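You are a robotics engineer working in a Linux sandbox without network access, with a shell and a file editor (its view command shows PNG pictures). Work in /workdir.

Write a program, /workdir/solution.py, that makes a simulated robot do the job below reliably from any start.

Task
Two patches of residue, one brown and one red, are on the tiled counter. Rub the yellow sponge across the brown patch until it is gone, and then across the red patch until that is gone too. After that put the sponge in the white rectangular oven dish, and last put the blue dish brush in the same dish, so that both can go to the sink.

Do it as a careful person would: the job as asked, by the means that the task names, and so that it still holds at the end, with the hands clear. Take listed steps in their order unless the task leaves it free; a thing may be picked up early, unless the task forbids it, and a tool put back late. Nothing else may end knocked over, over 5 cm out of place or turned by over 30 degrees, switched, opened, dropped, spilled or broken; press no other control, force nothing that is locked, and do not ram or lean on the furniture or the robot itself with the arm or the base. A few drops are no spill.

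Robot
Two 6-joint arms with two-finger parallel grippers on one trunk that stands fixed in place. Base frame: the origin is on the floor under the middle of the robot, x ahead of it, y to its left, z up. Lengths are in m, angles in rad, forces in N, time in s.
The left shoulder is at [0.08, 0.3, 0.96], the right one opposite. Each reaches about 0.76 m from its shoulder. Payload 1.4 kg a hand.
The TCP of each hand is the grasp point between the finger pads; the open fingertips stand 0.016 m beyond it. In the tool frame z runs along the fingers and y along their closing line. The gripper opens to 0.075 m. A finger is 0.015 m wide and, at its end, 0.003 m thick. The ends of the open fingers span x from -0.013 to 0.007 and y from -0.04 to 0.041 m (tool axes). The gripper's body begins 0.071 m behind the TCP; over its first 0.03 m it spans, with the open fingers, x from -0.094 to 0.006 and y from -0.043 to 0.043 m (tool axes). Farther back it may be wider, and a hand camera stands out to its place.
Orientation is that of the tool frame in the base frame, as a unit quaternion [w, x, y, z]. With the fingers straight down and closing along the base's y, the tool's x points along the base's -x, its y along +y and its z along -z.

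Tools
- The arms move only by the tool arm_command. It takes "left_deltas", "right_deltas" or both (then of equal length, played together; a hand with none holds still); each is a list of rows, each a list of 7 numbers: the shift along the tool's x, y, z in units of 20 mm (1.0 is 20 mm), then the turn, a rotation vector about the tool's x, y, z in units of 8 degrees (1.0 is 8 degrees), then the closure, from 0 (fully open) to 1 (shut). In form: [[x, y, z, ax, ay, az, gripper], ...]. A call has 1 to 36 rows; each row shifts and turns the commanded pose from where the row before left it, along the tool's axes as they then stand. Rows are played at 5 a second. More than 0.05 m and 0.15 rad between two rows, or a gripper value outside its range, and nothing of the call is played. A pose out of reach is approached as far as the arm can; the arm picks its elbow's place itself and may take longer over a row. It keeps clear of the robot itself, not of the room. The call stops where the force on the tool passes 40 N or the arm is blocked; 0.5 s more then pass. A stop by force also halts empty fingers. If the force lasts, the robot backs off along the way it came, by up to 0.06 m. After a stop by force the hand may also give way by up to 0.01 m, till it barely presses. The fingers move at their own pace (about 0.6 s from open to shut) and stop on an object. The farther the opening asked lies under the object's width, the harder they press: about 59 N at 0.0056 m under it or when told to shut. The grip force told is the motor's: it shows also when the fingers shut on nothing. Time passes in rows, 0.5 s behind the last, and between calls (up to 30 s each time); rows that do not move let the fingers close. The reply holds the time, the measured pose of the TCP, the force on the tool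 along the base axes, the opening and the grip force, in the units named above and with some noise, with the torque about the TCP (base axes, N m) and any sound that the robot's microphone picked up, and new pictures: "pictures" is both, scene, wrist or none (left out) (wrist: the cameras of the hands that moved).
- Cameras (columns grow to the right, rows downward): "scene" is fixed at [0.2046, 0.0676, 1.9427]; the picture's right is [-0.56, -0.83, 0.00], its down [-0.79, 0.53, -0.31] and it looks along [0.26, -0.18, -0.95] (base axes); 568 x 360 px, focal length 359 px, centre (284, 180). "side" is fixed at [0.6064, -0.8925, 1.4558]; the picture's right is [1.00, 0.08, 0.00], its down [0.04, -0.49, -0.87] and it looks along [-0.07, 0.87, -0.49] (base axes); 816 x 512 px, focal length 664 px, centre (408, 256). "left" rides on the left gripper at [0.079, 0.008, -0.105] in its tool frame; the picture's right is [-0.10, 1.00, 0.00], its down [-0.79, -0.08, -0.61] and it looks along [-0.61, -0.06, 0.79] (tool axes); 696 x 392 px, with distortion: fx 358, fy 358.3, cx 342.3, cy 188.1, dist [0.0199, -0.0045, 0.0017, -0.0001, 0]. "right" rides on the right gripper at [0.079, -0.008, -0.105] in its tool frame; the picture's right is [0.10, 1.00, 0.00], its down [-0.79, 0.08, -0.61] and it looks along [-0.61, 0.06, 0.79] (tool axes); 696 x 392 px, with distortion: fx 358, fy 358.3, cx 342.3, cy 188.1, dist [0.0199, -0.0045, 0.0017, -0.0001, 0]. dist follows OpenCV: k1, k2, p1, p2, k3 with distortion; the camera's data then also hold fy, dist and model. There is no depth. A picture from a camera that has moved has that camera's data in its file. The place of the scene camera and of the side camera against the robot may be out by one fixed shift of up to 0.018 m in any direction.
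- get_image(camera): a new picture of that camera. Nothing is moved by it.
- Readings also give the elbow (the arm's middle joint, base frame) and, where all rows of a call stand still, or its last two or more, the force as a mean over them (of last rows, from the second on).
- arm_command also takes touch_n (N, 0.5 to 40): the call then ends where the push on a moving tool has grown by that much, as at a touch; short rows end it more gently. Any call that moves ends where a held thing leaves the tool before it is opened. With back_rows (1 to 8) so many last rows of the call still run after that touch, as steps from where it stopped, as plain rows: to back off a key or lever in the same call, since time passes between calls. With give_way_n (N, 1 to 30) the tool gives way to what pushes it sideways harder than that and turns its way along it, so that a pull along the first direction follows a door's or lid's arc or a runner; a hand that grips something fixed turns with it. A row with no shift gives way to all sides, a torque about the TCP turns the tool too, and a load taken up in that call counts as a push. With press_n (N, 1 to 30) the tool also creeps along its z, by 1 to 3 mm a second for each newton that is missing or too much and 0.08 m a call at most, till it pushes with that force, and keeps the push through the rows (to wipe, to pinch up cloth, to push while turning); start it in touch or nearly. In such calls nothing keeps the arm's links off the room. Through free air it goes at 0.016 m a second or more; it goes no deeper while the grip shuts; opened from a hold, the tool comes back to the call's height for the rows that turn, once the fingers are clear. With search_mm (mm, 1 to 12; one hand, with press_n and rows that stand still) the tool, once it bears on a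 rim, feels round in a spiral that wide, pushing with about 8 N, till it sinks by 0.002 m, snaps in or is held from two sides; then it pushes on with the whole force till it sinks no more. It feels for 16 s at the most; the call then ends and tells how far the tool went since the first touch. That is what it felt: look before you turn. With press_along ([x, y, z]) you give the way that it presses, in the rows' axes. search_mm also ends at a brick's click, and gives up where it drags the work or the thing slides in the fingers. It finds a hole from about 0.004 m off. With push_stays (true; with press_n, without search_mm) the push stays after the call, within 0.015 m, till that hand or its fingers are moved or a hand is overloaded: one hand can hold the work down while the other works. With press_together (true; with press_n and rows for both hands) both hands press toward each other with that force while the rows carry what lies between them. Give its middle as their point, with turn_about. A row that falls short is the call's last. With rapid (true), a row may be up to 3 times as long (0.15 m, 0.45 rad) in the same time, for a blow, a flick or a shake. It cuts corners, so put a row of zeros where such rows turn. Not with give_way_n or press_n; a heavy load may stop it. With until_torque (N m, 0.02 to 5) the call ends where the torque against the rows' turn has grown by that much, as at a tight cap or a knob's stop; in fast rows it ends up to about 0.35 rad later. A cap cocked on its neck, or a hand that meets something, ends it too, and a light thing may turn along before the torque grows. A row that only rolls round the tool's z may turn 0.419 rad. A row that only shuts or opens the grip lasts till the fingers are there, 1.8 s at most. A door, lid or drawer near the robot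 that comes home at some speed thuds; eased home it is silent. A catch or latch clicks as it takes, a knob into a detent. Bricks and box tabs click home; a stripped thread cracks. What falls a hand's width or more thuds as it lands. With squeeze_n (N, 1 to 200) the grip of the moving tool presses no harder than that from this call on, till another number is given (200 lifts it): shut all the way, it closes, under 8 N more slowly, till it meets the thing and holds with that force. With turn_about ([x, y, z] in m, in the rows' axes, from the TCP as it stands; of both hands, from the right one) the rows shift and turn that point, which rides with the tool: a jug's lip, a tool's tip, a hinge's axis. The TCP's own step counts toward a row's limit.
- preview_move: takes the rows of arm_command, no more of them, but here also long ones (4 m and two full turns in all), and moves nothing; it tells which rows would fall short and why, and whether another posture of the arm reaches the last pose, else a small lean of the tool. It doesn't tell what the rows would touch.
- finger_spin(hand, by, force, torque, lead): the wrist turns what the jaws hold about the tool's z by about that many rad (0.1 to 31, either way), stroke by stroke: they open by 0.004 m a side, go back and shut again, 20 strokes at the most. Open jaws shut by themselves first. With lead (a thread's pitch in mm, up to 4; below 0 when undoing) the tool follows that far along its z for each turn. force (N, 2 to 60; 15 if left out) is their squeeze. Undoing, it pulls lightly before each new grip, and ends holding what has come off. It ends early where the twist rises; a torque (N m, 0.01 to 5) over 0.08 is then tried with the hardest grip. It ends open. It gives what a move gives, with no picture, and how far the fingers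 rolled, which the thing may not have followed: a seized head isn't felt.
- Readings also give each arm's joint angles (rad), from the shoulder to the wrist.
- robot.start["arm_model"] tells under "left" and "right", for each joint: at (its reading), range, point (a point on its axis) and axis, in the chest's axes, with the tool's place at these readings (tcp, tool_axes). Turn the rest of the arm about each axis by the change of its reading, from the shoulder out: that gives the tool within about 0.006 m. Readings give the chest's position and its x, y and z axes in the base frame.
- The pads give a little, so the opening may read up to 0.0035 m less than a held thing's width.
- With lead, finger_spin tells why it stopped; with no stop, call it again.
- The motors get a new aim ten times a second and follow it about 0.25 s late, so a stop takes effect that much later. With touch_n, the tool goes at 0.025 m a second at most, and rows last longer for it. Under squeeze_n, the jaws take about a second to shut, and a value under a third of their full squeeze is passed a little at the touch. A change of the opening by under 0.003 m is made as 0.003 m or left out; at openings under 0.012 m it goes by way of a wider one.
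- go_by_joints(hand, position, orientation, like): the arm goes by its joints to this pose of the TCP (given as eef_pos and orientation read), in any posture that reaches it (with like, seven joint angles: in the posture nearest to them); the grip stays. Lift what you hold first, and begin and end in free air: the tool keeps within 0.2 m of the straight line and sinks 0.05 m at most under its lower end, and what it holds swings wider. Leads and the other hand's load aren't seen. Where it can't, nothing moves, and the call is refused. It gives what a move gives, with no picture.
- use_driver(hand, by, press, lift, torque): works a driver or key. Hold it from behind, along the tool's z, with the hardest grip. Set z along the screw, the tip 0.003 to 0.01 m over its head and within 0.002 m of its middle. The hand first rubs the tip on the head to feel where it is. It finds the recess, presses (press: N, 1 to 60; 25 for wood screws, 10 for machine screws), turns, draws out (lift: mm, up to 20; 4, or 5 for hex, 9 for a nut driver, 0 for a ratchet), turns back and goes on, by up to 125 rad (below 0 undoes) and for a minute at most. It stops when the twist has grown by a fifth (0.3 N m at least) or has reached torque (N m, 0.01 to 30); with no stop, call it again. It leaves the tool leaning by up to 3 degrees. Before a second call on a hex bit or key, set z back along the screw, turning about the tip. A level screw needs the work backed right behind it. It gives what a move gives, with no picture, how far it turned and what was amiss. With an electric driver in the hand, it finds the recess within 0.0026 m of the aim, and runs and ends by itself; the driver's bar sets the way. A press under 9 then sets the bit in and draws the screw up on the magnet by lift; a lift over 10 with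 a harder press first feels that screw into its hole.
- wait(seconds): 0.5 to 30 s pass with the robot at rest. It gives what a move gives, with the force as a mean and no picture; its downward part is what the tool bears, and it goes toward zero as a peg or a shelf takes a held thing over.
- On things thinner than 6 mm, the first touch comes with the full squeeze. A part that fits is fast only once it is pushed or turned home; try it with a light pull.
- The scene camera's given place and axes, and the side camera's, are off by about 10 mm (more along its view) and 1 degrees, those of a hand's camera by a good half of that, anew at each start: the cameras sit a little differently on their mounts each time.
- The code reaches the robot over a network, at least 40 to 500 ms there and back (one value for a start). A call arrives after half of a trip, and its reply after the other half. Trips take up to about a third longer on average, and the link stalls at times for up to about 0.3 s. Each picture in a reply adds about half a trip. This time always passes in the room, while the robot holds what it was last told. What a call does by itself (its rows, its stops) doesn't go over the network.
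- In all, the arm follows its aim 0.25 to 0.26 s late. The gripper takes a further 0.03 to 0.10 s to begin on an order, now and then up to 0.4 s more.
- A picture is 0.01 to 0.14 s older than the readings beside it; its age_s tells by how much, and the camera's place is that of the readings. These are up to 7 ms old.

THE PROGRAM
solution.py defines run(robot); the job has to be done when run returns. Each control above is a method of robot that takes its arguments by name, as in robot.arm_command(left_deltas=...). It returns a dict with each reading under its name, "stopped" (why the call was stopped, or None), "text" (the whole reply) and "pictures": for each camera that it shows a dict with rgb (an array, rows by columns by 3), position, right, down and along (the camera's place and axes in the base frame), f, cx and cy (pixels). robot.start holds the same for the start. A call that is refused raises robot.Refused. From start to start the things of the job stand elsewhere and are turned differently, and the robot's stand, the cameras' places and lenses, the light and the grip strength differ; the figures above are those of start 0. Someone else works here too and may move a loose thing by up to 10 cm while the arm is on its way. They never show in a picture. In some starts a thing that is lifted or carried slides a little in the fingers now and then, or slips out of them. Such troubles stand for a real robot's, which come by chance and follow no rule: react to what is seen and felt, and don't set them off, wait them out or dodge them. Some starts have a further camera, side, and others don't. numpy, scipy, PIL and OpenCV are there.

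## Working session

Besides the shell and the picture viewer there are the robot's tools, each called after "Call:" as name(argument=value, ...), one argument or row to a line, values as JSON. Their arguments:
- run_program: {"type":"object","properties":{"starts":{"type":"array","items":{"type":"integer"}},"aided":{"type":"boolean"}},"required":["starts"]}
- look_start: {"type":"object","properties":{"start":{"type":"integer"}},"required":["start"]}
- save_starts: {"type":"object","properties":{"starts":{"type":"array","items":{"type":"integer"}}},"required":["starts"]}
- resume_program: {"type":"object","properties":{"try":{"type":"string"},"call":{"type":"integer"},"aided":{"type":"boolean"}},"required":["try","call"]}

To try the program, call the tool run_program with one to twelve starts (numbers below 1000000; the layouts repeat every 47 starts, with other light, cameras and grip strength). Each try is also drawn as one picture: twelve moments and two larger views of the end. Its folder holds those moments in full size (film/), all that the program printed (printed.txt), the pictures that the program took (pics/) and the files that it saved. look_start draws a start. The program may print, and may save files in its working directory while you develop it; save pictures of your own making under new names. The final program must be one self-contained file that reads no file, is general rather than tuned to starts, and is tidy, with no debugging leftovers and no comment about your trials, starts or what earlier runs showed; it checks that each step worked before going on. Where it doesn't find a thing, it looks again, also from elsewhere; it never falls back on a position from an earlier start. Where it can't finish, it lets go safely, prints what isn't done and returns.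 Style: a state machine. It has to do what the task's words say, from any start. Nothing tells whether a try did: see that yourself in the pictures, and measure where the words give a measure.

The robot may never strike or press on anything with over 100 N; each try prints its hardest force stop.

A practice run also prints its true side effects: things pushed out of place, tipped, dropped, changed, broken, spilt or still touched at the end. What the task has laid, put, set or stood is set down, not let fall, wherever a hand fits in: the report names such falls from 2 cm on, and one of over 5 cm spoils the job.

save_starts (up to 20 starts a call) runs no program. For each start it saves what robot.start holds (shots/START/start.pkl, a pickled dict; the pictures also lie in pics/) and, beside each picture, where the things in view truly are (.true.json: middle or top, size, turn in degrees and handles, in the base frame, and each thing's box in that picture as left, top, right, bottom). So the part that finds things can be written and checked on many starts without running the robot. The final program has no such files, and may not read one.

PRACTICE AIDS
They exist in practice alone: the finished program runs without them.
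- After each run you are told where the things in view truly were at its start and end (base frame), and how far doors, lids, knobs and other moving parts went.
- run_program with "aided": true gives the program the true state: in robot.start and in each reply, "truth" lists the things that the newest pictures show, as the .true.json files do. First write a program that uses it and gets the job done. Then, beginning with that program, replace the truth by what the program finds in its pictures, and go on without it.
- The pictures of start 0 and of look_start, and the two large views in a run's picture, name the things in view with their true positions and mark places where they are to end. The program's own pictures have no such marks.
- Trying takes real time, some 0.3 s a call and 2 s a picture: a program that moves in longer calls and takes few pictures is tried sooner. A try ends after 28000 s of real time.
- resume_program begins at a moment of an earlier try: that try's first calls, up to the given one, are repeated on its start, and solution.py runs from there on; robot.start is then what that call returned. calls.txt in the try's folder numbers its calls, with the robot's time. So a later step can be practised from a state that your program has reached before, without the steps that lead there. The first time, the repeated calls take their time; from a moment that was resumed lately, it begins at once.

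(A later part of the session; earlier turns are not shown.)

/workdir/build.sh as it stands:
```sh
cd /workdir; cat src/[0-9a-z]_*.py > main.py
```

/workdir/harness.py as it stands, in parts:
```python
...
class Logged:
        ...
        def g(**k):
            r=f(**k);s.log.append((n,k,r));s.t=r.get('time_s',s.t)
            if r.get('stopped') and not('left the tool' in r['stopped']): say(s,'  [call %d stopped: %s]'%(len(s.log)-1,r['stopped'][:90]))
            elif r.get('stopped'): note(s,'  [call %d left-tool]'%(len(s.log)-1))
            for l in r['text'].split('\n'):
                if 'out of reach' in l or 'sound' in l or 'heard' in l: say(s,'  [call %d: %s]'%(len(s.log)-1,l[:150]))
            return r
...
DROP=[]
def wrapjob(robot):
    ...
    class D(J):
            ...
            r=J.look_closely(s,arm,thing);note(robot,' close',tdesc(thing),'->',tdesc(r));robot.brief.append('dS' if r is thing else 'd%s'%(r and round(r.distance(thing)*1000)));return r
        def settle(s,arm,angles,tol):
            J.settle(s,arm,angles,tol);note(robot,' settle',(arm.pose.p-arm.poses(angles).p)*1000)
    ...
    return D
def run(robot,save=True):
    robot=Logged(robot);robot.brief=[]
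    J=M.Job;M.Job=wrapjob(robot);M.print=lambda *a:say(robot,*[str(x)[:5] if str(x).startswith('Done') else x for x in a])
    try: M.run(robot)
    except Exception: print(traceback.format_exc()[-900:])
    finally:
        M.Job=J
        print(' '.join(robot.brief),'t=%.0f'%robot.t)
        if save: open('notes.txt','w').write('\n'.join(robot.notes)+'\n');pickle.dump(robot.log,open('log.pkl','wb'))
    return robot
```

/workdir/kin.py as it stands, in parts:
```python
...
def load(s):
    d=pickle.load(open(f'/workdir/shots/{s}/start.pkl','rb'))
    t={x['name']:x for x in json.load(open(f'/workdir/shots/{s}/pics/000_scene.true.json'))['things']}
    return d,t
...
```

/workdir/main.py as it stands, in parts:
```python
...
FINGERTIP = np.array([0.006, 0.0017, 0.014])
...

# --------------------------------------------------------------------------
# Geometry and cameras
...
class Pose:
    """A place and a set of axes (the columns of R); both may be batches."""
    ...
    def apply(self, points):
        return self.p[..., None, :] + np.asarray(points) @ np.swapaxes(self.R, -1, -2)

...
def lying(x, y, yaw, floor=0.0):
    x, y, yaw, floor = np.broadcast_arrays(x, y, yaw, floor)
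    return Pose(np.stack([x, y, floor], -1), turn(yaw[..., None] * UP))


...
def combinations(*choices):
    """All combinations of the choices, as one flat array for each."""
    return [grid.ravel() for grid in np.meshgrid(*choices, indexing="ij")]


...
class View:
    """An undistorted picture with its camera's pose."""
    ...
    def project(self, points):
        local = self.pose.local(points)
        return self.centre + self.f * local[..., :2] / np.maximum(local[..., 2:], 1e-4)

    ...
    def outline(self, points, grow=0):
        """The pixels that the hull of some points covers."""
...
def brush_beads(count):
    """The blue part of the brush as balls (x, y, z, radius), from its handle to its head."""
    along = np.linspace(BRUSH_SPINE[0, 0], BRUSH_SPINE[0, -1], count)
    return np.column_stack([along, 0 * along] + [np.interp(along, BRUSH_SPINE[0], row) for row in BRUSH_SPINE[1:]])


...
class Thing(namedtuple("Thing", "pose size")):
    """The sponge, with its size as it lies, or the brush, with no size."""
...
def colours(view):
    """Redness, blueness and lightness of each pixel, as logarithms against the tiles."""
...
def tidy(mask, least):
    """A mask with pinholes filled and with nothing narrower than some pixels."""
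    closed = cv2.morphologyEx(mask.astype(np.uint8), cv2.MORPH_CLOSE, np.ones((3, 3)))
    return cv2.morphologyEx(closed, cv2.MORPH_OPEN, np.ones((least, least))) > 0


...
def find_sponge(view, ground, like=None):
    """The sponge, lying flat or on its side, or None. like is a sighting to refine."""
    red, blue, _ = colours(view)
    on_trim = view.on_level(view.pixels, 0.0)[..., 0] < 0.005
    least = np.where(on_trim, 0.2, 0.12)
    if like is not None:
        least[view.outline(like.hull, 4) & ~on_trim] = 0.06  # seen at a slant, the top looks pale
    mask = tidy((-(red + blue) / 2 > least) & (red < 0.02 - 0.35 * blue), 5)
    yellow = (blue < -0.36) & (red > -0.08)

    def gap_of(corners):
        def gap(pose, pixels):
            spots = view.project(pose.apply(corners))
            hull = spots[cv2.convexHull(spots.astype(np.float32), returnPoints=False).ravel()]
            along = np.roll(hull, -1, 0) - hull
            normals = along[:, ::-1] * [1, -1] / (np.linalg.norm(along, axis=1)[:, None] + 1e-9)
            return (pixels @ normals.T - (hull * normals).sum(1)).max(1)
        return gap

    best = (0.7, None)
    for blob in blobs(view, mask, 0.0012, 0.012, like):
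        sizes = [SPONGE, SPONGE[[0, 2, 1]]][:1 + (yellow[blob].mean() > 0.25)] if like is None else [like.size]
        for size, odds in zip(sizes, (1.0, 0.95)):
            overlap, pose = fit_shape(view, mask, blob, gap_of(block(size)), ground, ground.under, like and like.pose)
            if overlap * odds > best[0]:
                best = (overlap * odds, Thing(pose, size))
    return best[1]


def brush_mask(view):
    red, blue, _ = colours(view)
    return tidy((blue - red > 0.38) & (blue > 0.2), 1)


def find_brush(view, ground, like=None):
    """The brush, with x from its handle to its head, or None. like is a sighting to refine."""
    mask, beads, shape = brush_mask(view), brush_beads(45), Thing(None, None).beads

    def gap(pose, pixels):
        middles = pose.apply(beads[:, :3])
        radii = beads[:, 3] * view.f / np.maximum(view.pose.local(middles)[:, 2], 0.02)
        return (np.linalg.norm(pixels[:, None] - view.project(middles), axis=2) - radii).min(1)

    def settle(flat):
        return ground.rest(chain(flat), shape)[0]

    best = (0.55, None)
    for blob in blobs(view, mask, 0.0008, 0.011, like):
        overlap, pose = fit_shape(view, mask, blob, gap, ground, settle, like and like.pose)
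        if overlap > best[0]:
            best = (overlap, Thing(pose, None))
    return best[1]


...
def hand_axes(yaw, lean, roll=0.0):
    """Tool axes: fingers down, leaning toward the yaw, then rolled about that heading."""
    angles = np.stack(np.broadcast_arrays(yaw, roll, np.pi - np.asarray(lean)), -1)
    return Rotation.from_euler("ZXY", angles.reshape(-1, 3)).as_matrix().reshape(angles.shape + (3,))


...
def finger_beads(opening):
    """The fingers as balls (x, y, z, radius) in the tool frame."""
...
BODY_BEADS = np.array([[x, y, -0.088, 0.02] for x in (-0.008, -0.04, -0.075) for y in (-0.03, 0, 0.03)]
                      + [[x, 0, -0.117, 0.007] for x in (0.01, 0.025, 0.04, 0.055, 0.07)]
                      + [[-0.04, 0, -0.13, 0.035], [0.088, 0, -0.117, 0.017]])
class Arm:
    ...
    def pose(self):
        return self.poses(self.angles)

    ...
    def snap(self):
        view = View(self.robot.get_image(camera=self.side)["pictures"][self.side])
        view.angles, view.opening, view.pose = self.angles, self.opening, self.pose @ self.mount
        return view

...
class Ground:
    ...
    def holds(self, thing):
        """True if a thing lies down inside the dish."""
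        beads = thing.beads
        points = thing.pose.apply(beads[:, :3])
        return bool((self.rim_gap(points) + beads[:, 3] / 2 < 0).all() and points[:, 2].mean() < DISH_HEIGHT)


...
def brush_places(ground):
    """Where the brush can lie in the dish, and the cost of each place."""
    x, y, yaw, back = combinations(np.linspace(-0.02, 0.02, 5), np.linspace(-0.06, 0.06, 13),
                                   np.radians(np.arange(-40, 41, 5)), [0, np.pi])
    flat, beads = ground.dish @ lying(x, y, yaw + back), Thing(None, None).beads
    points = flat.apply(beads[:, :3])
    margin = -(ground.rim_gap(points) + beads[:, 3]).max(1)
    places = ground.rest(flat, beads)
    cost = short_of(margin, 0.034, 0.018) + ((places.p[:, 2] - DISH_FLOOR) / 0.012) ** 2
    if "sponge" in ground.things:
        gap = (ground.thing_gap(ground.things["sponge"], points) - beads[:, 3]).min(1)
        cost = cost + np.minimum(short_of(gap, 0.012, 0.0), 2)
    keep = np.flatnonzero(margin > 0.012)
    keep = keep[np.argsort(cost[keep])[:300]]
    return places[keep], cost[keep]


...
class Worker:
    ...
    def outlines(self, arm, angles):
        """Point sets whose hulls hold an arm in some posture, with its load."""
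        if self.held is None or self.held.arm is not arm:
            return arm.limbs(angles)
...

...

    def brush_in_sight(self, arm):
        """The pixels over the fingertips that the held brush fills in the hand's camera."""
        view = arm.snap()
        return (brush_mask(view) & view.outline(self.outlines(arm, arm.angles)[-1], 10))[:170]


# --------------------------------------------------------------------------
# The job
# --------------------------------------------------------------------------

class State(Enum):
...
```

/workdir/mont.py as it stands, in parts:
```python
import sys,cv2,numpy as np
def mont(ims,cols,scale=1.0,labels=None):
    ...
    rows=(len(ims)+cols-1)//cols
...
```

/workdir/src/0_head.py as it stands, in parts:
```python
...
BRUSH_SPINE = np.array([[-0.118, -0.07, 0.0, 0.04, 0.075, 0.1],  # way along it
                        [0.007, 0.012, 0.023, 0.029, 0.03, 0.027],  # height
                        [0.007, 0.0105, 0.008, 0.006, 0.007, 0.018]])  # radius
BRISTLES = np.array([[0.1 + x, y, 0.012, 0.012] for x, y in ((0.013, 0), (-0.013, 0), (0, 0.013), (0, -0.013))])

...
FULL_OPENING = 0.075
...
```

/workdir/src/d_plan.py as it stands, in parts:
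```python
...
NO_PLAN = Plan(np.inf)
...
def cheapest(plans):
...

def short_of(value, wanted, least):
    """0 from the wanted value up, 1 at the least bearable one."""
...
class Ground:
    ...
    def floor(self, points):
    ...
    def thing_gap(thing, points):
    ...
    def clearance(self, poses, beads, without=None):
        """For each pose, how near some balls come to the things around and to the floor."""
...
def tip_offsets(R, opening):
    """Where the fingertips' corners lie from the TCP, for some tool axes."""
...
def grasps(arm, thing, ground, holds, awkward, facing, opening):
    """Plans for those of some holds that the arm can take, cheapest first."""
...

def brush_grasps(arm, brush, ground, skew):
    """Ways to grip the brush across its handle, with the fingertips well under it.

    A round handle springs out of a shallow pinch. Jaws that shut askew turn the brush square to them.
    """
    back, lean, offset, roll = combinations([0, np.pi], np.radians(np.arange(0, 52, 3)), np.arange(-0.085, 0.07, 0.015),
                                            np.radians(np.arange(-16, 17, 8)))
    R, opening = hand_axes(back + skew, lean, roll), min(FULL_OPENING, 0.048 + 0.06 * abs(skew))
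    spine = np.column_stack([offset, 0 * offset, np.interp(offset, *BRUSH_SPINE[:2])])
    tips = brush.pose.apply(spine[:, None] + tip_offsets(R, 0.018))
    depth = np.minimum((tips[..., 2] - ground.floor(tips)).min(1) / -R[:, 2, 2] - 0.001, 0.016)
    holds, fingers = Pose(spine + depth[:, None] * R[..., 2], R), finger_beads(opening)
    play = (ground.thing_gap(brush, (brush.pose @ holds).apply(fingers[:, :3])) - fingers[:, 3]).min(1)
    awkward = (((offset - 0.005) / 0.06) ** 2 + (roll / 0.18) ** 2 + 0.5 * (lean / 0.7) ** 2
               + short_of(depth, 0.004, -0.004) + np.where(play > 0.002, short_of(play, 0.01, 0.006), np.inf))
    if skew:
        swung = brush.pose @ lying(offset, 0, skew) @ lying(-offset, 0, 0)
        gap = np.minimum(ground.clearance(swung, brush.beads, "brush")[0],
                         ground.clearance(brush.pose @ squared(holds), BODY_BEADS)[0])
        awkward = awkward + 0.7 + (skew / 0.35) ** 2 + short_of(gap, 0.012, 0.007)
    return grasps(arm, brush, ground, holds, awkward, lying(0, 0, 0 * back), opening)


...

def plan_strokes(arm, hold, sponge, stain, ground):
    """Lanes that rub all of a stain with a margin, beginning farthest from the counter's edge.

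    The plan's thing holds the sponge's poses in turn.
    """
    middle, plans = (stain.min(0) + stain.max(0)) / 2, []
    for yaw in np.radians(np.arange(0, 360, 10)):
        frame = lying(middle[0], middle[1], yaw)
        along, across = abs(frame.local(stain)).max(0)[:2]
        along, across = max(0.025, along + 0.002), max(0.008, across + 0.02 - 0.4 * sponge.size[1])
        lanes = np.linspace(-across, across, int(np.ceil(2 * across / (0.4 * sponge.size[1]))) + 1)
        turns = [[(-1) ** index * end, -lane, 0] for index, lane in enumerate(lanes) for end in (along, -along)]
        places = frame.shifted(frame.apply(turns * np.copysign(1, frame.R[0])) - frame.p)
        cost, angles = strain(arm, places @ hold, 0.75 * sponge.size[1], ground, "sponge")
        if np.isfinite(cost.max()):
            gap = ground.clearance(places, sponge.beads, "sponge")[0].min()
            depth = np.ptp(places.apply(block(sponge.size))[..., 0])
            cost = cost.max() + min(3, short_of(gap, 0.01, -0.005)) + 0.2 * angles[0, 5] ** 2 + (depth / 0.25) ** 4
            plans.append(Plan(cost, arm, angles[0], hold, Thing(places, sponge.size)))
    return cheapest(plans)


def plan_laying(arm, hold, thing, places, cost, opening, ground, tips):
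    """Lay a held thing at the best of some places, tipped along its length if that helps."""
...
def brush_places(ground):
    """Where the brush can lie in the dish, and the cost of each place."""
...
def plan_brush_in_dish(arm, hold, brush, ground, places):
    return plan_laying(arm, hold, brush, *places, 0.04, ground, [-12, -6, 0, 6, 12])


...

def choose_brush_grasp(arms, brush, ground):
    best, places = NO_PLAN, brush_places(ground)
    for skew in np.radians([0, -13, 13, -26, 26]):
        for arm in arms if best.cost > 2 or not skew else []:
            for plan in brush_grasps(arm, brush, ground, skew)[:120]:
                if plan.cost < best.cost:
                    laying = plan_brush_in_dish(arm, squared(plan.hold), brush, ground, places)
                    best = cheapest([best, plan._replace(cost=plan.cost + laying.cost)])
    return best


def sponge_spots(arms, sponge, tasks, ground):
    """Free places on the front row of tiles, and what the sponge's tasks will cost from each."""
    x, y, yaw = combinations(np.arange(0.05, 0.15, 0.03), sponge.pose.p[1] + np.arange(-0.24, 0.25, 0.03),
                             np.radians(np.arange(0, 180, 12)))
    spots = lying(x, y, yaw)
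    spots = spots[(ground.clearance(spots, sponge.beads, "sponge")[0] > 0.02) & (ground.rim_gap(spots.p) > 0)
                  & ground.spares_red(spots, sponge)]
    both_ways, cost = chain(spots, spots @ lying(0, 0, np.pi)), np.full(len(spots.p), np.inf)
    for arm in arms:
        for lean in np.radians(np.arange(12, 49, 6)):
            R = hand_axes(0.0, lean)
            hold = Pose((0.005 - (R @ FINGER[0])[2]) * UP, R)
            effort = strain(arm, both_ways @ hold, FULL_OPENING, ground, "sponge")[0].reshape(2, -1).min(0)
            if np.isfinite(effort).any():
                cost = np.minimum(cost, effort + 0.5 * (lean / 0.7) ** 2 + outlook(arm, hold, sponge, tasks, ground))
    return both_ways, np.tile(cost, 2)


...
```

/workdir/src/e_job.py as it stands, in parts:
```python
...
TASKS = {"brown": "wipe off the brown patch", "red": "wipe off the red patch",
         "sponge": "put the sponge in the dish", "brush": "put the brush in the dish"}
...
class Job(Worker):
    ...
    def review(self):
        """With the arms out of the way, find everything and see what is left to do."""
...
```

View /workdir/v/m.png

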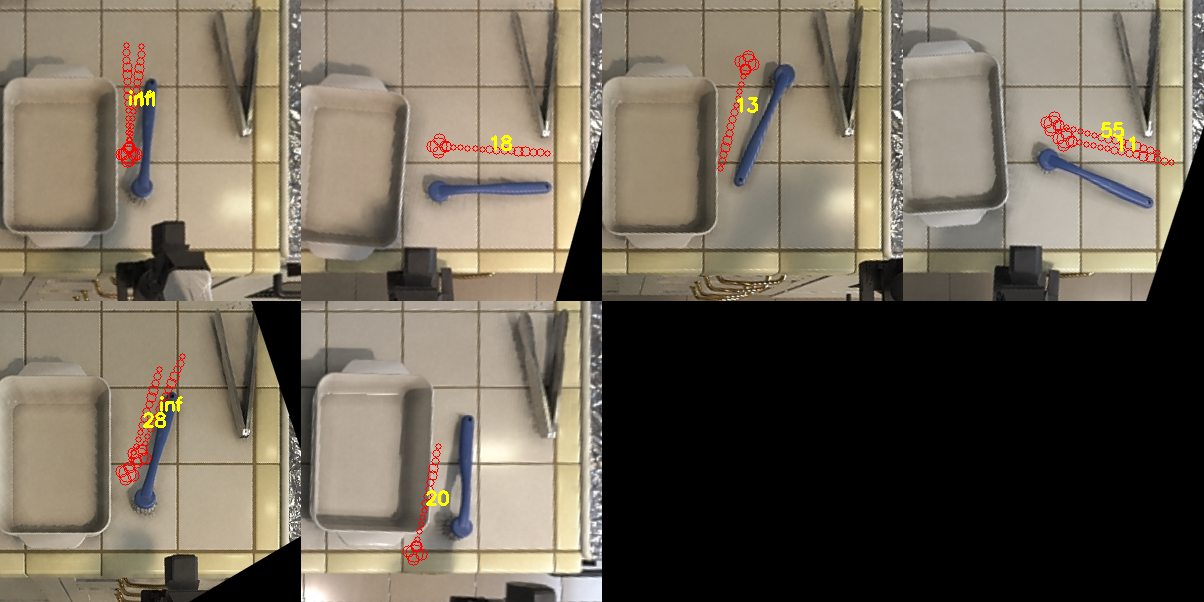

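```bash
cd /workdir; python - <<'E'
s=open('src/d_plan.py').read()
old=s[s.index("def brush_grasps(arm"):s.index("def plan_strokes")]
new='''def brush_grasps(arm, brush, ground, by_head, skew):
    """Ways to grip the brush by its handle or its round head, with the fingertips well under that.

    A round part springs out of a shallow pinch. Jaws that shut askew on the handle turn it square to them.
    """
    offsets = [BRUSH_HEAD] if by_head else np.arange(-0.085, 0.07, 0.015)
    back, lean, offset, roll = combinations([0, np.pi], np.radians(np.arange(0, 52, 3)), offsets,
                                            np.radians(np.arange(-16, 17, 8)))
    R, opening = hand_axes(back + skew, lean, roll), min(FULL_OPENING, 0.048 + 0.06 * abs(skew) + by_head)
    spine = np.column_stack([offset, 0 * offset, np.interp(offset, *BRUSH_SPINE[:2])])
    tips = brush.pose.apply(spine[:, None] + tip_offsets(R, 0.04 if by_head else 0.018))
    depth = np.minimum((tips[..., 2] - ground.floor(tips)).min(1) / -R[:, 2, 2] - 0.001, 0.0 if by_head else 0.016)
    holds, fingers = Pose(spine + depth[:, None] * R[..., 2], R), finger_beads(opening)
    play = (ground.thing_gap(brush, (brush.pose @ holds).apply(fingers[:, :3])) - fingers[:, 3]).min(1)
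    awkward = (((offset - 0.005) / 0.06) ** 2 + (roll / 0.18) ** 2 + 0.5 * (lean / 0.7) ** 2
               + short_of(depth, 0.004, -0.004) + np.where(play > 0.002, short_of(play, 0.01, 0.006), np.inf))
    if skew and not by_head:
        swung = brush.pose @ lying(offset, 0, skew) @ lying(-offset, 0, 0)
        gap = np.minimum(ground.clearance(swung, brush.beads, "brush")[0],
                         ground.clearance(brush.pose @ squared(holds), BODY_BEADS)[0])
        awkward = awkward + 0.7 + (skew / 0.35) ** 2 + short_of(gap, 0.012, 0.007)
    return grasps(arm, brush, ground, holds, awkward, lying(0, 0, 0 * back), opening)


def squared(hold):
    """A hold on the brush, once jaws that shut on its handle have turned that square to them."""
    above = hold.p[..., 2] - np.interp(hold.p[..., 0], *BRUSH_SPINE[:2])
    along = hold.p[..., 0] - above * hold.R[..., 0, 2] / hold.R[..., 2, 2]
    skew = np.arctan(-hold.R[..., 0, 1] / hold.R[..., 1, 1]) * (along < BRUSH_HEAD - 0.018)
    return lying(along, 0, -skew) @ lying(-along, 0, 0) @ hold


'''
s=s.replace(old,new)
old=s[s.index("def choose_brush_grasp"):s.index("def sponge_spots")]
s=s.replace(old,'''def choose_brush_grasp(arms, brush, ground):
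    """Square across the handle if that is good enough, else also askew or by the head."""
    best, places = NO_PLAN, brush_places(ground)
    kinds = [(False, skew) for skew in (0, -0.23, 0.23, -0.45, 0.45)] + [(True, skew) for skew in np.arange(-3, 4) * 0.3]
    for kind in kinds:
        for arm in arms:
            for plan in brush_grasps(arm, brush, ground, *kind)[:120]:
                if plan.cost < best.cost:
                    opening = plan.opening if kind[0] else 0.04
                    laying = plan_brush_in_dish(arm, squared(plan.hold), brush, ground, places)
                    best = cheapest([best, plan._replace(cost=plan.cost + laying.cost)])
        if best.cost < 2:
            break
    return best


''')
s=s.replace("                    opening = plan.opening if kind[0] else 0.04\n","")
s=s.replace('''    return plan_laying(arm, hold, brush, *places, 0.04, ground, [-12, -6, 0, 6, 12])''','''    opening = 0.04 if hold.p[0] < BRUSH_HEAD - 0.015 else 0.065
    return plan_laying(arm, hold, brush, *places, opening, ground, [-12, -6, 0, 6, 12])''')
open('src/d_plan.py','w').write(s)
s=open('src/0_head.py').read()
s=s.replace("BRISTLES = np.array([[0.1 + x,","BRUSH_HEAD = BRUSH_SPINE[0, -1]\nBRISTLES = np.array([[BRUSH_HEAD + x,")
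open('src/0_head.py','w').write(s)
E
sh build.sh
(python t24.py a.pkl 1 5 7 15 21 > o1.txt 2>&1 &) ; timeout 570 python t24.py b.pkl 24 25 45 8 3  > o2.txt 2>&1; sleep 25; sort -n o1.txt o2.txt
```

```text
1 [ 216. -237.] 174 r 1.8 l30 r0 o44 s-0 3 3 9 3 5 1 3 11 11 3 3 2
3 [  51. -317.] 132 r 1.5 l30 r0 o44 s-0 2 1 1 1 1 6 1 1 1 5 1 1
5 [ 119. -324.] 93 r 1.5 l27 r8 o3 s-0 1 12 1 5 1 1 8 1 1 4 1 1
7 [ 242. -267.] -23 r 1.1 l39 r0 o10 s-0 3 0 0 0 7 3 0 1 13 0 1 0
8 [ 196. -301.] -17 r 2.3 l39 r0 o-41 s-0 2 2 2 2 2 8 3 2 2 2 2 6
15 [ 139. -331.] 67 r 4.3 l39 r-8 o-42 s-13 6 5 20 4 7 4 11 7 4 7 8 9
21 [ 225. -287.] 178 r 4.5 l36 r0 o100 s-0 5 4 3 4 4 4 4 5 3 5 4 7
24 [ 118. -347.] -110 r 2.3 l39 r8 o25 s13 2 4 5 4 2 1 2 6 5 8 5 4
25 [ 193. -262.] 165 r 2.0 l39 r0 o41 s-0 6 2 2 28 2 3 2 3 2 4 2 3
45 [ 147. -264.] 174 r 2.4 l39 r0 o41 s-0 2 2 2 2 2 2 2 2 4 6 4 4
```

```bash
cd /workdir; python - <<'E'
s=open('harness.py').read()
s=s.replace("def run(robot,save=True):\n    robot=Logged(robot);robot.brief=[]\n","""def pop_mode():
    import fcntl,os
    with open('/workdir/modes.txt','a+') as f:
        fcntl.flock(f,fcntl.LOCK_EX);f.seek(0);ls=f.read().split('\\n');m=ls.pop(0) if ls else ''
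        f.seek(0);f.truncate();f.write('\\n'.join(ls))
    return m
def apply_mode(mode):
    for w in mode.split():
        if w=='brushonly': M.TASKS={'brush':M.TASKS['brush']}
        elif w=='nowipe': M.TASKS={k:M.TASKS[k] for k in('sponge','brush')}
        elif w=='head' or w.startswith('skew'):
            def f(arm,brush,ground,by_head,skew,g=M.brush_grasps,w=w):
                ok=by_head if w=='head' else (not by_head and abs(abs(skew)-float(w[4:]))<.01)
                return g(arm,brush,ground,by_head,skew) if ok else []
            M.brush_grasps=f
        elif w.startswith('drop'): _,t,x=w.split(':');DROP.append((t,float(x)))
def run(robot,save=True):
    robot=Logged(robot);mode=pop_mode();robot.brief=['<%s>'%mode] if mode else [];apply_mode(mode)
""")
s=s.replace("        def settle(s,arm,angles,tol):","""        def review(s):
            if 'brown' not in M.TASKS: s.tasks=[t for t in s.tasks if t in M.TASKS]
            return J.review(s)
        def settle(s,arm,angles,tol):""") if 0 else s
open('harness.py','w').write(s)
E
grep -n "TASKS" src/e_job.py; printf 'brushonly head\nbrushonly head\nbrushonly head\nbrushonly skew0.23\nbrushonly skew0.45\nbrushonly skew0.45\n' > modes.txt
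```

```text
283:TASKS = {"brown": "wipe off the brown patch", "red": "wipe off the red patch",
293:        self.tasks, self.laid, self.uncalibrated = list(TASKS), set(), []
342:        self.tasks = [task for task in TASKS if task in ground.patches or task in FINDERS and task not in self.laid]
529:        print(f"Stopped, as {reason}. Not done: {'; '.join(TASKS[task] for task in job.tasks)}.")
```

Call:
run_program(
  starts=[128,129,130,131,132,134],
  aided=true,
)

```text
start 128: the program ran to its end; ended at 88 s after 45 calls; force stops 0; side effects: none; picture: runs/019_start128/film.png
truly, at the start (base frame, m): sponge middle [0.639, 0.106, 0.928]; oven dish middle [0.61, -0.114, 0.942], turned 1.0 degrees; dish brush middle [0.544, -0.316, 0.932], turned -26.0 degrees; left front burner knob middle [0.464, -0.595, 0.832], turned to 128.0 degrees (shut 0.0, open 170.0); top drawer middle [0.678, -0.285, 0.78], slid to 0.0 (shut 0.0, open 0.475); right pan cupboard door middle [0.479, 0.185, 0.51], turned to 0.0 degrees (shut 0.0, open 108.0); left rear burner knob middle [0.464, -0.705, 0.832], turned to 128.0 degrees (shut 0.0, open 170.0); second drawer middle [0.678, -0.285, 0.636], slid to 0.0 (shut 0.0, open 0.475)
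truly, at the end (base frame, m): sponge middle [0.639, 0.106, 0.928]; oven dish middle [0.61, -0.114, 0.942], turned 1.0 degrees; dish brush middle [0.607, -0.135, 0.938], turned 25.0 degrees; left front burner knob middle [0.464, -0.595, 0.832], turned to 128.0 degrees (shut 0.0, open 170.0); left rear burner knob middle [0.464, -0.705, 0.832], turned to 128.0 degrees (shut 0.0, open 170.0); glass pot lid middle [0.58, 0.7, 0.949], turned -90.0 degrees
truly, parts that move: left front burner knob turns from 0 (shut) to 170 (open) degrees: 128 at the start, 128 to 128 on the way, 128 at the end; top drawer slides from 0 (shut) to 475 (open) mm: 0 at the start, 0 to 0 on the way, 0 at the end; right pan cupboard door turns from 0 (shut) to 108 (open) degrees: 0 at the start, 0 to 0 on the way, 0 at the end; left rear burner knob turns from 0 (shut) to 170 (open) degrees: 128 at the start, 128 to 128 on the way, 128 at the end; second drawer slides from 0 (shut) to 475 (open) mm: 0 at the start, 0 to 0 on the way, 0 at the end; dial turns from 0 (shut) to 355 (open) degrees: 0 at the start, 0 to 0 on the way, 0 at the end
/workdir/main.py:1611: RuntimeWarning: invalid value encountered in scalar divide
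  print("seat %.2f" % ((before & after).sum() / (before | after).sum()), after.sum())
<brushonly skew0.45> REVI [r 2.9 l39 r-0 o26 s26] TAKE d1 d3 g53 seat nan 0 STOW REVI Done: t=87

start 129: the program ran to its end; ended at 117 s after 64 calls; force stops 0; side effects: none; picture: runs/019_start129/film.png
truly, at the start (base frame, m): sponge middle [0.585, 0.061, 0.928]; oven dish middle [0.6, -0.17, 0.942], turned 0.0 degrees; dish brush middle [0.598, -0.374, 0.932], turned 157.0 degrees; top drawer middle [0.628, -0.385, 0.78], slid to 0.0 (shut 0.0, open 0.475); glass pot lid middle [0.53, 0.6, 0.949], turned -90.0 degrees; second drawer middle [0.628, -0.385, 0.636], slid to 0.0 (shut 0.0, open 0.475); right pan cupboard door middle [0.429, 0.085, 0.51], turned to 0.0 degrees (shut 0.0, open 108.0)
truly, at the end (base frame, m): sponge middle [0.585, 0.061, 0.928]; oven dish middle [0.6, -0.17, 0.942], turned 0.0 degrees; dish brush middle [0.597, -0.174, 0.938], turned -147.0 degrees; glass pot lid middle [0.53, 0.6, 0.949], turned -90.0 degrees; left front burner knob middle [0.414, -0.695, 0.832], turned to 128.0 degrees (shut 0.0, open 170.0); top drawer middle [0.628, -0.385, 0.78], slid to 0.0 (shut 0.0, open 0.475)
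truly, parts that move: top drawer slides from 0 (shut) to 475 (open) mm: 0 at the start, 0 to 0 on the way, 0 at the end; second drawer slides from 0 (shut) to 475 (open) mm: 0 at the start, 0 to 0 on the way, 0 at the end; right pan cupboard door turns from 0 (shut) to 108 (open) degrees: 0 at the start, 0 to 0 on the way, 0 at the end; dial turns from 0 (shut) to 355 (open) degrees: 0 at the start, 0 to 0 on the way, 0 at the end; left front burner knob turns from 0 (shut) to 170 (open) degrees: 128 at the start, 128 to 128 on the way, 128 at the end
<brushonly skew0.45> REVI [r 2.6 l24 r-0 o17 s26] TAKE d4 d4 g40 seat 1.00 25731 STOW STOW: the brush isn't in the hand RECO REVI [r 2.7 l27 r0 o16 s-26] TAKE d2 d2 g45 seat 0.99 28440 STOW REVI Done: t=116

start 130: the program ran to its end; ended at 48 s after 24 calls; force stops 0; side effects: none; picture: runs/019_start130/film.png
truly, at the start (base frame, m): sponge middle [0.591, 0.058, 0.928]; oven dish middle [0.6, -0.12, 0.942], turned 0.0 degrees; dish brush middle [0.669, -0.347, 0.932], turned 17.0 degrees; top drawer middle [0.628, -0.335, 0.78], slid to 0.0 (shut 0.0, open 0.475); second drawer middle [0.628, -0.335, 0.636], slid to 0.0 (shut 0.0, open 0.475); glass pot lid middle [0.53, 0.65, 0.949], turned -90.0 degrees; right pan cupboard door middle [0.429, 0.135, 0.51], turned to 0.0 degrees (shut 0.0, open 108.0)
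truly, at the end (base frame, m): sponge middle [0.591, 0.058, 0.928]; oven dish middle [0.6, -0.12, 0.942], turned 0.0 degrees; dish brush middle [0.669, -0.347, 0.932], turned 17.0 degrees; left front burner knob middle [0.414, -0.645, 0.832], turned to 128.0 degrees (shut 0.0, open 170.0); glass pot lid middle [0.53, 0.65, 0.949], turned -90.0 degrees; top drawer middle [0.628, -0.335, 0.78], slid to 0.0 (shut 0.0, open 0.475); left rear burner knob middle [0.414, -0.755, 0.832], turned to 128.0 degrees (shut 0.0, open 170.0)
truly, parts that move: top drawer slides from 0 (shut) to 475 (open) mm: 0 at the start, 0 to 0 on the way, 0 at the end; second drawer slides from 0 (shut) to 475 (open) mm: 0 at the start, 0 to 0 on the way, 0 at the end; right pan cupboard door turns from 0 (shut) to 108 (open) degrees: 0 at the start, 0 to 0 on the way, 0 at the end; left front burner knob turns from 0 (shut) to 170 (open) degrees: 128 at the start, 128 to 128 on the way, 128 at the end; left rear burner knob turns from 0 (shut) to 170 (open) degrees: 128 at the start, 128 to 128 on the way, 128 at the end
<brushonly head> REVI Stopped, as no hand can grip what comes next. Not done: put the brush in the dish. t=47

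start 131: the program ran to its end; ended at 89 s after 46 calls; force stops 0; side effects: none; picture: runs/019_start131/film.png
truly, at the start (base frame, m): sponge middle [0.582, 0.029, 0.928]; oven dish middle [0.61, -0.158, 0.942], turned -3.0 degrees; dish brush middle [0.545, -0.475, 0.932], turned -58.0 degrees; top drawer middle [0.628, -0.385, 0.78], slid to 0.0 (shut 0.0, open 0.475); glass pot lid middle [0.53, 0.6, 0.949], turned -90.0 degrees; left front burner knob middle [0.414, -0.695, 0.832], turned to 128.0 degrees (shut 0.0, open 170.0); second drawer middle [0.628, -0.385, 0.636], slid to 0.0 (shut 0.0, open 0.475); right pan cupboard door middle [0.429, 0.085, 0.51], turned to 0.0 degrees (shut 0.0, open 108.0)
truly, at the end (base frame, m): sponge middle [0.582, 0.029, 0.928]; oven dish middle [0.61, -0.158, 0.942], turned -3.0 degrees; dish brush middle [0.604, -0.17, 0.938], turned 29.0 degrees; glass pot lid middle [0.53, 0.6, 0.949], turned -90.0 degrees; left front burner knob middle [0.414, -0.695, 0.832], turned to 128.0 degrees (shut 0.0, open 170.0); top drawer middle [0.628, -0.385, 0.78], slid to 0.0 (shut 0.0, open 0.475)
truly, parts that move: top drawer slides from 0 (shut) to 475 (open) mm: 0 at the start, 0 to 0 on the way, 0 at the end; left front burner knob turns from 0 (shut) to 170 (open) degrees: 128 at the start, 128 to 128 on the way, 128 at the end; second drawer slides from 0 (shut) to 475 (open) mm: 0 at the start, 0 to 0 on the way, 0 at the end; right pan cupboard door turns from 0 (shut) to 108 (open) degrees: 0 at the start, 0 to 0 on the way, 0 at the end; dial turns from 0 (shut) to 355 (open) degrees: 0 at the start, 0 to 0 on the way, 0 at the end
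<brushonly skew0.23> REVI [r 1.6 l33 r0 o9 s-13] TAKE d3 d3 g40 seat 0.99 17017 STOW REVI Done: t=88

start 132: the program ran to its end; ended at 106 s after 53 calls; force stops 0; side effects: none; picture: runs/019_start132/film.png
truly, at the start (base frame, m): sponge middle [0.594, 0.16, 0.928]; oven dish middle [0.568, -0.042, 0.942], turned 5.0 degrees; dish brush middle [0.527, -0.356, 0.932], turned 68.0 degrees; left front burner knob middle [0.414, -0.595, 0.832], turned to 128.0 degrees (shut 0.0, open 170.0); top drawer middle [0.628, -0.285, 0.78], slid to 0.0 (shut 0.0, open 0.475); second drawer middle [0.628, -0.285, 0.636], slid to 0.0 (shut 0.0, open 0.475); right pan cupboard door middle [0.429, 0.185, 0.51], turned to 0.0 degrees (shut 0.0, open 108.0); left rear burner knob middle [0.414, -0.705, 0.832], turned to 128.0 degrees (shut 0.0, open 170.0)
truly, at the end (base frame, m): sponge middle [0.594, 0.16, 0.928]; oven dish middle [0.568, -0.042, 0.942], turned 5.0 degrees; dish brush middle [0.552, -0.066, 0.961], turned 44.0 degrees; left front burner knob middle [0.414, -0.595, 0.832], turned to 128.0 degrees (shut 0.0, open 170.0); left rear burner knob middle [0.414, -0.705, 0.832], turned to 128.0 degrees (shut 0.0, open 170.0); glass pot lid middle [0.53, 0.7, 0.949], turned -90.0 degrees; top drawer middle [0.628, -0.285, 0.78], slid to 0.0 (shut 0.0, open 0.475)
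truly, parts that move: left front burner knob turns from 0 (shut) to 170 (open) degrees: 128 at the start, 128 to 128 on the way, 128 at the end; top drawer slides from 0 (shut) to 475 (open) mm: 0 at the start, 0 to 0 on the way, 0 at the end; second drawer slides from 0 (shut) to 475 (open) mm: 0 at the start, 0 to 0 on the way, 0 at the end; right pan cupboard door turns from 0 (shut) to 108 (open) degrees: 0 at the start, 0 to 0 on the way, 0 at the end; left rear burner knob turns from 0 (shut) to 170 (open) degrees: 128 at the start, 128 to 128 on the way, 128 at the end; dial turns from 0 (shut) to 355 (open) degrees: 0 at the start, 0 to 0 on the way, 0 at the end; kitchen scale tare button slides from 0 (shut) to 2 (open) mm: -0 at the start, -0 to -0 on the way, -0 at the end
/workdir/main.py:1611: RuntimeWarning: invalid value encountered in scalar divide
  print("seat %.2f" % ((before & after).sum() / (before | after).sum()), after.sum())
<brushonly head> REVI [r 3.9 l27 r-8 o100 s-52] TAKE dNone TAKE: the brush doesn't show where it lay RECO REVI [r 6.9 l48 r-16 o100 s17] TAKE d8 d3 g36 seat nan 0 STOW REVI Done: t=106

start 134: the program ran to its end; ended at 161 s after 102 calls; force stops 0; side effects: none; picture: runs/019_start134/film.png
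truly, at the start (base frame, m): sponge middle [0.59, 0.08, 0.928]; oven dish middle [0.642, -0.126, 0.942], turned 3.0 degrees; dish brush middle [0.576, -0.302, 0.932], turned -179.0 degrees; top drawer middle [0.628, -0.335, 0.78], slid to 0.0 (shut 0.0, open 0.475); left front burner knob middle [0.414, -0.645, 0.832], turned to 128.0 degrees (shut 0.0, open 170.0); second drawer middle [0.628, -0.335, 0.636], slid to 0.0 (shut 0.0, open 0.475); glass pot lid middle [0.53, 0.65, 0.949], turned -90.0 degrees; right pan cupboard door middle [0.429, 0.135, 0.51], turned to 0.0 degrees (shut 0.0, open 108.0)
truly, at the end (base frame, m): sponge middle [0.59, 0.08, 0.928]; oven dish middle [0.642, -0.126, 0.942], turned 3.0 degrees; dish brush middle [0.655, -0.169, 0.938], turned -178.0 degrees; left front burner knob middle [0.414, -0.645, 0.832], turned to 128.0 degrees (shut 0.0, open 170.0); glass pot lid middle [0.53, 0.65, 0.949], turned -90.0 degrees; top drawer middle [0.628, -0.335, 0.78], slid to 0.0 (shut 0.0, open 0.475); left rear burner knob middle [0.414, -0.755, 0.832], turned to 128.0 degrees (shut 0.0, open 170.0)
truly, parts that move: top drawer slides from 0 (shut) to 475 (open) mm: 0 at the start, 0 to 0 on the way, 0 at the end; left front burner knob turns from 0 (shut) to 170 (open) degrees: 128 at the start, 128 to 128 on the way, 128 at the end; second drawer slides from 0 (shut) to 475 (open) mm: 0 at the start, 0 to 0 on the way, 0 at the end; right pan cupboard door turns from 0 (shut) to 108 (open) degrees: 0 at the start, 0 to 0 on the way, 0 at the end; left rear burner knob turns from 0 (shut) to 170 (open) degrees: 128 at the start, 128 to 128 on the way, 128 at the end
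<brushonly head> REVI [r 2.9 l24 r-0 o100 s-0] TAKE d1 d1 g39 seat 0.28 321 LIFT: the brush has slid in the fingers RECO REVI [r 2.9 l24 r-0 o100 s-0] TAKE d2 d1 g40 seat 0.18 169 LIFT: the brush has slid in the fingers RECO REVI [r 2.9 l24 r-0 o100 s-0] TAKE d2 d1 g42 seat 0.05 29 LIFT: the brush has slid in the fingers RECO REVI [r 2.9 l24 r-0 o100 s-0] TAKE d2 d1 g40 STOW REVI Done: t=161
```

```bash
cd /workdir; python t30.py 019_start128 019_start132 019_start134 | head -8; echo; python tb.py 019_start129 b right 34 46 | cut -c1-150; echo;  python tb.py 019_start132 b right 42 53 | cut -c1-150; cp v/m.png v/m1.png; python - <<'E'
import pickle,cv2,numpy as np
from mont import mont
L=pickle.load(open('runs/019_start132/log.pkl','rb'))
im=[x['pictures']['scene']['rgb'][...,::-1] for n,k,x in L if n=='get_image' and k['camera']=='scene'][-1]
a=cv2.imread('v/m1.png');b=cv2.resize(im[60:268,170:378],(416,416))
cv2.imwrite('v/m.png',np.hstack([a,b]))
E
```

```text
019_start128 35 [ 20.  -1. -14.] 3 0.0149
019_start128 37 [ 21.  -0. -13.] 4 0.0149
019_start132 43 [ 72.  22. -74.] 8 0.041
019_start132 45 [ 72.  22. -71.] 9 0.0408
019_start134 35 [-89.  -3.  38.] 1 0.045
019_start134 37 [-83.  -2.  53.] 6 0.0446
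019_start134 54 [-91.  -2.  38.] 1 0.0457
019_start134 56 [-84.  -3.  53.] 6 0.0454

34 arm_c 67.0 [ 587. -362.  933.] 0.0176 39.7 (array([ 600., -363.,  932.]), array([-11.,  -1.,   7.]), -177.0, 3, [0.91, 0.953])
35 get_i 67.0 [ 587. -362.  933.] 0.0176 39.7 (array([ 600., -363.,  932.]), array([-11.,  -1.,   7.]), -177.0, 3, [0.91, 0.953])
36 arm_c 68.6 [ 588. -363.  952.] 0.0176 39.3 (array([ 601., -364.,  949.]), array([-11.,  -1.,   8.]), -177.0, 3, [0.924, 0.973])
37 get_i 68.6 [ 588. -363.  952.] 0.0176 39.3 (array([ 601., -364.,  949.]), array([-11.,  -1.,   8.]), -177.0, 3, [0.924, 0.974])
38 arm_c 70.6 [ 580. -362. 1036.] 0.0 35.5 (array([ 614., -365.,  932.]), array([ 36.,   0., 104.]), -179.0, 0, [0.912, 0.951])
39 wait 71.9 [ 580. -362. 1036.] 0.0 35.1 (array([ 614., -365.,  932.]), array([ 36.,   1., 103.]), -179.0, 0, [0.912, 0.951])
40 arm_c 73.6 [ 580. -362. 1036.] 0.0746 0.0 (array([ 614., -365.,  932.]), array([ 36.,   0., 103.]), -179.0, 0, [0.912, 0.951])
41 go_by 74.5 [ 580. -362. 1036.] 0.0746 0.1 (array([ 614., -365.,  932.]), array([ 36.,   0., 103.]), -179.0, 0, [0.912, 0.951])
42 arm_c 78.0 [ 293. -382. 1032.] 0.0746 0.1 (array([ 614., -365.,  932.]), array([-254.,  127.,  182.]), -179.0, 0, [0.912, 0.951])
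43 get_i 78.0 [ 293. -382. 1032.] 0.0746 0.1 (array([ 614., -365.,  932.]), array([-254.,  127.,  182.]), -179.0, 0, [0.912, 0.951])
44 arm_c 81.2 [ 293. -382. 1032.] 0.0746 0.2 (array([ 614., -365.,  932.]), array([-254.,  128.,  182.]), -179.0, 0, [0.912, 0.951])
45 arm_c 84.9 [ 582. -358. 1004.] 0.0746 0.0 (array([ 614., -365.,  932.]), array([12.,  5., 78.]), -179.0, 0, [0.912, 0.951])
46 get_i 84.9 [ 582. -358. 1004.] 0.0746 0.0 (array([ 614., -365.,  932.]), array([12.,  5., 78.]), -179.0, 0, [0.912, 0.951])

42 arm_c 86.3 [ 609. -180.  946.] 0.041 36.2 (array([ 577., -280.,  933.]), array([ 72.,  22., -74.]), 71.0, 8, [0.909, 0.957])
43 get_i 86.3 [ 609. -180.  946.] 0.041 36.2 (array([ 577., -280.,  933.]), array([ 72.,  22., -74.]), 71.0, 8, [0.909, 0.957])
44 arm_c 88.0 [ 607. -184.  955.] 0.0408 36.1 (array([ 575., -281.,  941.]), array([ 72.,  23., -71.]), 71.0, 9, [0.917, 0.966])
45 get_i 88.0 [ 607. -184.  955.] 0.0408 36.1 (array([ 575., -281.,  942.]), array([ 72.,  22., -71.]), 71.0, 9, [0.917, 0.966])
46 arm_c 92.1 [ 616.    6. 1048.] 0.0408 35.3 (array([ 548.,  -70., 1020.]), array([ 74.,  21., -72.]), 46.0, 13, [0.981, 1.058])
47 get_i 92.1 [ 616.    6. 1048.] 0.0408 35.3 (array([ 548.,  -70., 1020.]), array([ 74.,  21., -72.]), 46.0, 13, [0.981, 1.058])
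48 arm_c 95.7 [622.   9. 979.] 0.0405 40.7 (array([550., -67., 975.]), array([ 64.,  19., -80.]), 44.0, 13, [0.936, 1.014])
49 arm_c 97.3 [623.  10. 955.] 0.0405 40.1 (array([551., -65., 961.]), array([ 59.,  17., -84.]), 44.0, 17, [0.91, 1.013])
50 arm_c 98.8 [623.  10. 952.] 0.0645 0.1 (array([552., -66., 961.]), array([ 57.,  16., -86.]), 44.0, 14, [0.91, 1.012])
51 arm_c 100.6 [ 622.    7. 1015.] 0.0645 0.0 (array([552., -66., 961.]), array([ 96.,  32., -53.]), 44.0, 14, [0.91, 1.012])
52 arm_c 105.9 [ 289. -382. 1033.] 0.0645 0.0 (array([552., -66., 961.]), array([-121.,  384.,  113.]), 44.0, 14, [0.91, 1.012])
53 get_i 105.9 [ 289. -382. 1033.] 0.0645 0.0 (array([552., -66., 961.]), array([-121.,  384.,  113.]), 44.0, 14, [0.91, 1.012])
```

View /workdir/v/m.png

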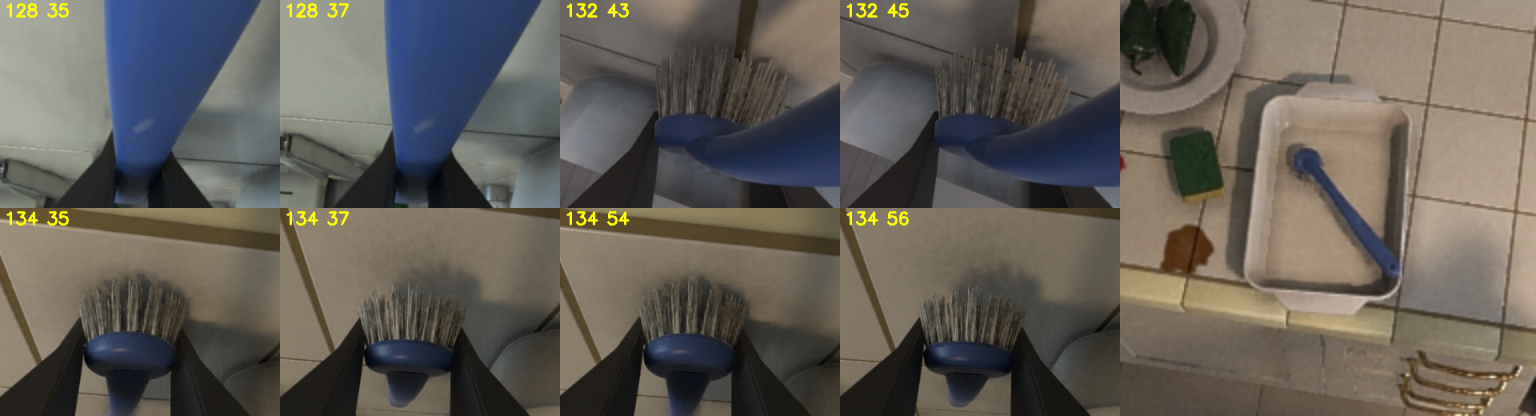

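```bash
cd /workdir; grep " dish " runs/019_start132/notes.txt | tail -1; python - <<'E'
s=open('src/e_job.py').read()
old=s[s.index("    def brush_in_sight"):s.index("# ------",s.index("    def brush_in_sight"))]
s=s.replace(old,'''    def brush_in_sight(self, arm):
        """The pixels that the held brush fills in the hand's camera, as far as the fingertips."""
        view = arm.snap()
        inside = view.outline(self.outlines(arm, arm.angles)[-1], 10)
        logs = np.log(cv2.GaussianBlur(view.rgb.astype(np.float32), (0, 0), 1.5) + 4)
        tip_row = int(view.project(arm.pose.apply([FINGERTIP]))[0, 1])
        return (inside & (logs[..., 2] - logs[..., 0] > 0.3))[:tip_row]


''')
s=s.replace('''            print("seat %.2f" % ((before & after).sum() / (before | after).sum()), after.sum())
            if (before & after).sum() < 0.8 * (before | after).sum():''','''            print("seat %.3f" % (before ^ after).mean(), after.sum())
            if (before ^ after).mean() > 0.035:''')
open('src/e_job.py','w').write(s)
s=open('src/b_find.py').read()
s=s.replace('''def brush_mask(view):
    red, blue, _ = colours(view)
    return tidy((blue - red > 0.38) & (blue > 0.2), 1)


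''','').replace('''    mask, beads, shape = brush_mask(view), brush_beads(45), Thing(None, None).beads
''','''    red, blue, _ = colours(view)
    mask = tidy((blue - red > 0.38) & (blue > 0.2), 1)
    beads, shape = brush_beads(45), Thing(None, None).beads
''')
open('src/b_find.py','w').write(s)
E
sh build.sh; cat > t32.py <<'E'
import pickle,sys,glob
from main import *
from mont import mont
ims=[];lab=[];o=[]
for run in sorted(glob.glob('runs/01[89]*')):
    L=pickle.load(open(run+'/log.pkl','rb'));st=L[0][2];ms=[]
    for i,(n,k,x) in enumerate(L):
        if 'left_eef_pos' in x: st=x
        if n=='get_image' and k['camera'] in('left','right') and st[k['camera']+'_finger_force']>15:
            v=View(x['pictures'][k['camera']]);lg=np.log(cv2.GaussianBlur(v.rgb.astype(np.float32),(0,0),1.5)+4)
            ms.append((lg[...,2]-lg[...,0]>.3)[:170])
    for a,b in zip(ms[::2],ms[1::2]): o.append('%s %.3f/%.2f'%(run[-3:],(a^b).mean(),a.mean()))
print('  '.join(o))
E
python t32.py
```

```text
 53 105.9  dish [133.3 -36.1   0. ] 4 {'sponge': '[163. 171.   0.] -157', 'brush': '[115. -63.  31.] 44'} []
109 0.005/0.37  116 0.002/0.19  118 0.010/0.12  118 0.011/0.33  119 0.001/0.05  120 0.003/0.13  121 0.001/0.18  122 0.000/0.02  123 0.001/0.27  124 0.001/0.09  125 0.001/0.15  126 0.001/0.13  127 0.001/0.16  128 0.001/0.20  129 0.001/0.22  129 0.002/0.24  131 0.001/0.13  132 0.005/0.20  134 0.007/0.01  134 0.006/0.01  134 0.004/0.00
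```

```bash
cd /workdir; sed -i 's/if (before ^ after).mean() > 0.035:/if (before ^ after).mean() > 0.02:/' src/e_job.py; sed -i 's/return bool((self.rim_gap(points) + beads\[:, 3\] \/ 2 < 0).all()/return bool((self.rim_gap(points) + beads[:, 3] < -0.005).all()/; s/keep = np.flatnonzero(margin > 0.012)/keep = np.flatnonzero(margin > 0.016)/' src/d_plan.py; sh build.sh; grep -n "< -0.005).all\|margin > 0.016" main.py; printf 'nowipe drop:sponge:0.6 drop:brush:0.6\nnowipe drop:sponge:0.7 drop:brush:0.7\nnowipe drop:sponge:0.8 drop:brush:0.5\nnowipe drop:sponge:0.95 drop:brush:0.95\nnowipe drop:sponge:0.5 drop:brush:0.8\nnowipe drop:sponge:0.65 drop:brush:0.65\n' > modes.txt
```

```text
947:        return bool((self.rim_gap(points) + beads[:, 3] < -0.005).all() and points[:, 2].mean() < DISH_HEIGHT)
1087:    keep = np.flatnonzero(margin > 0.016)
```

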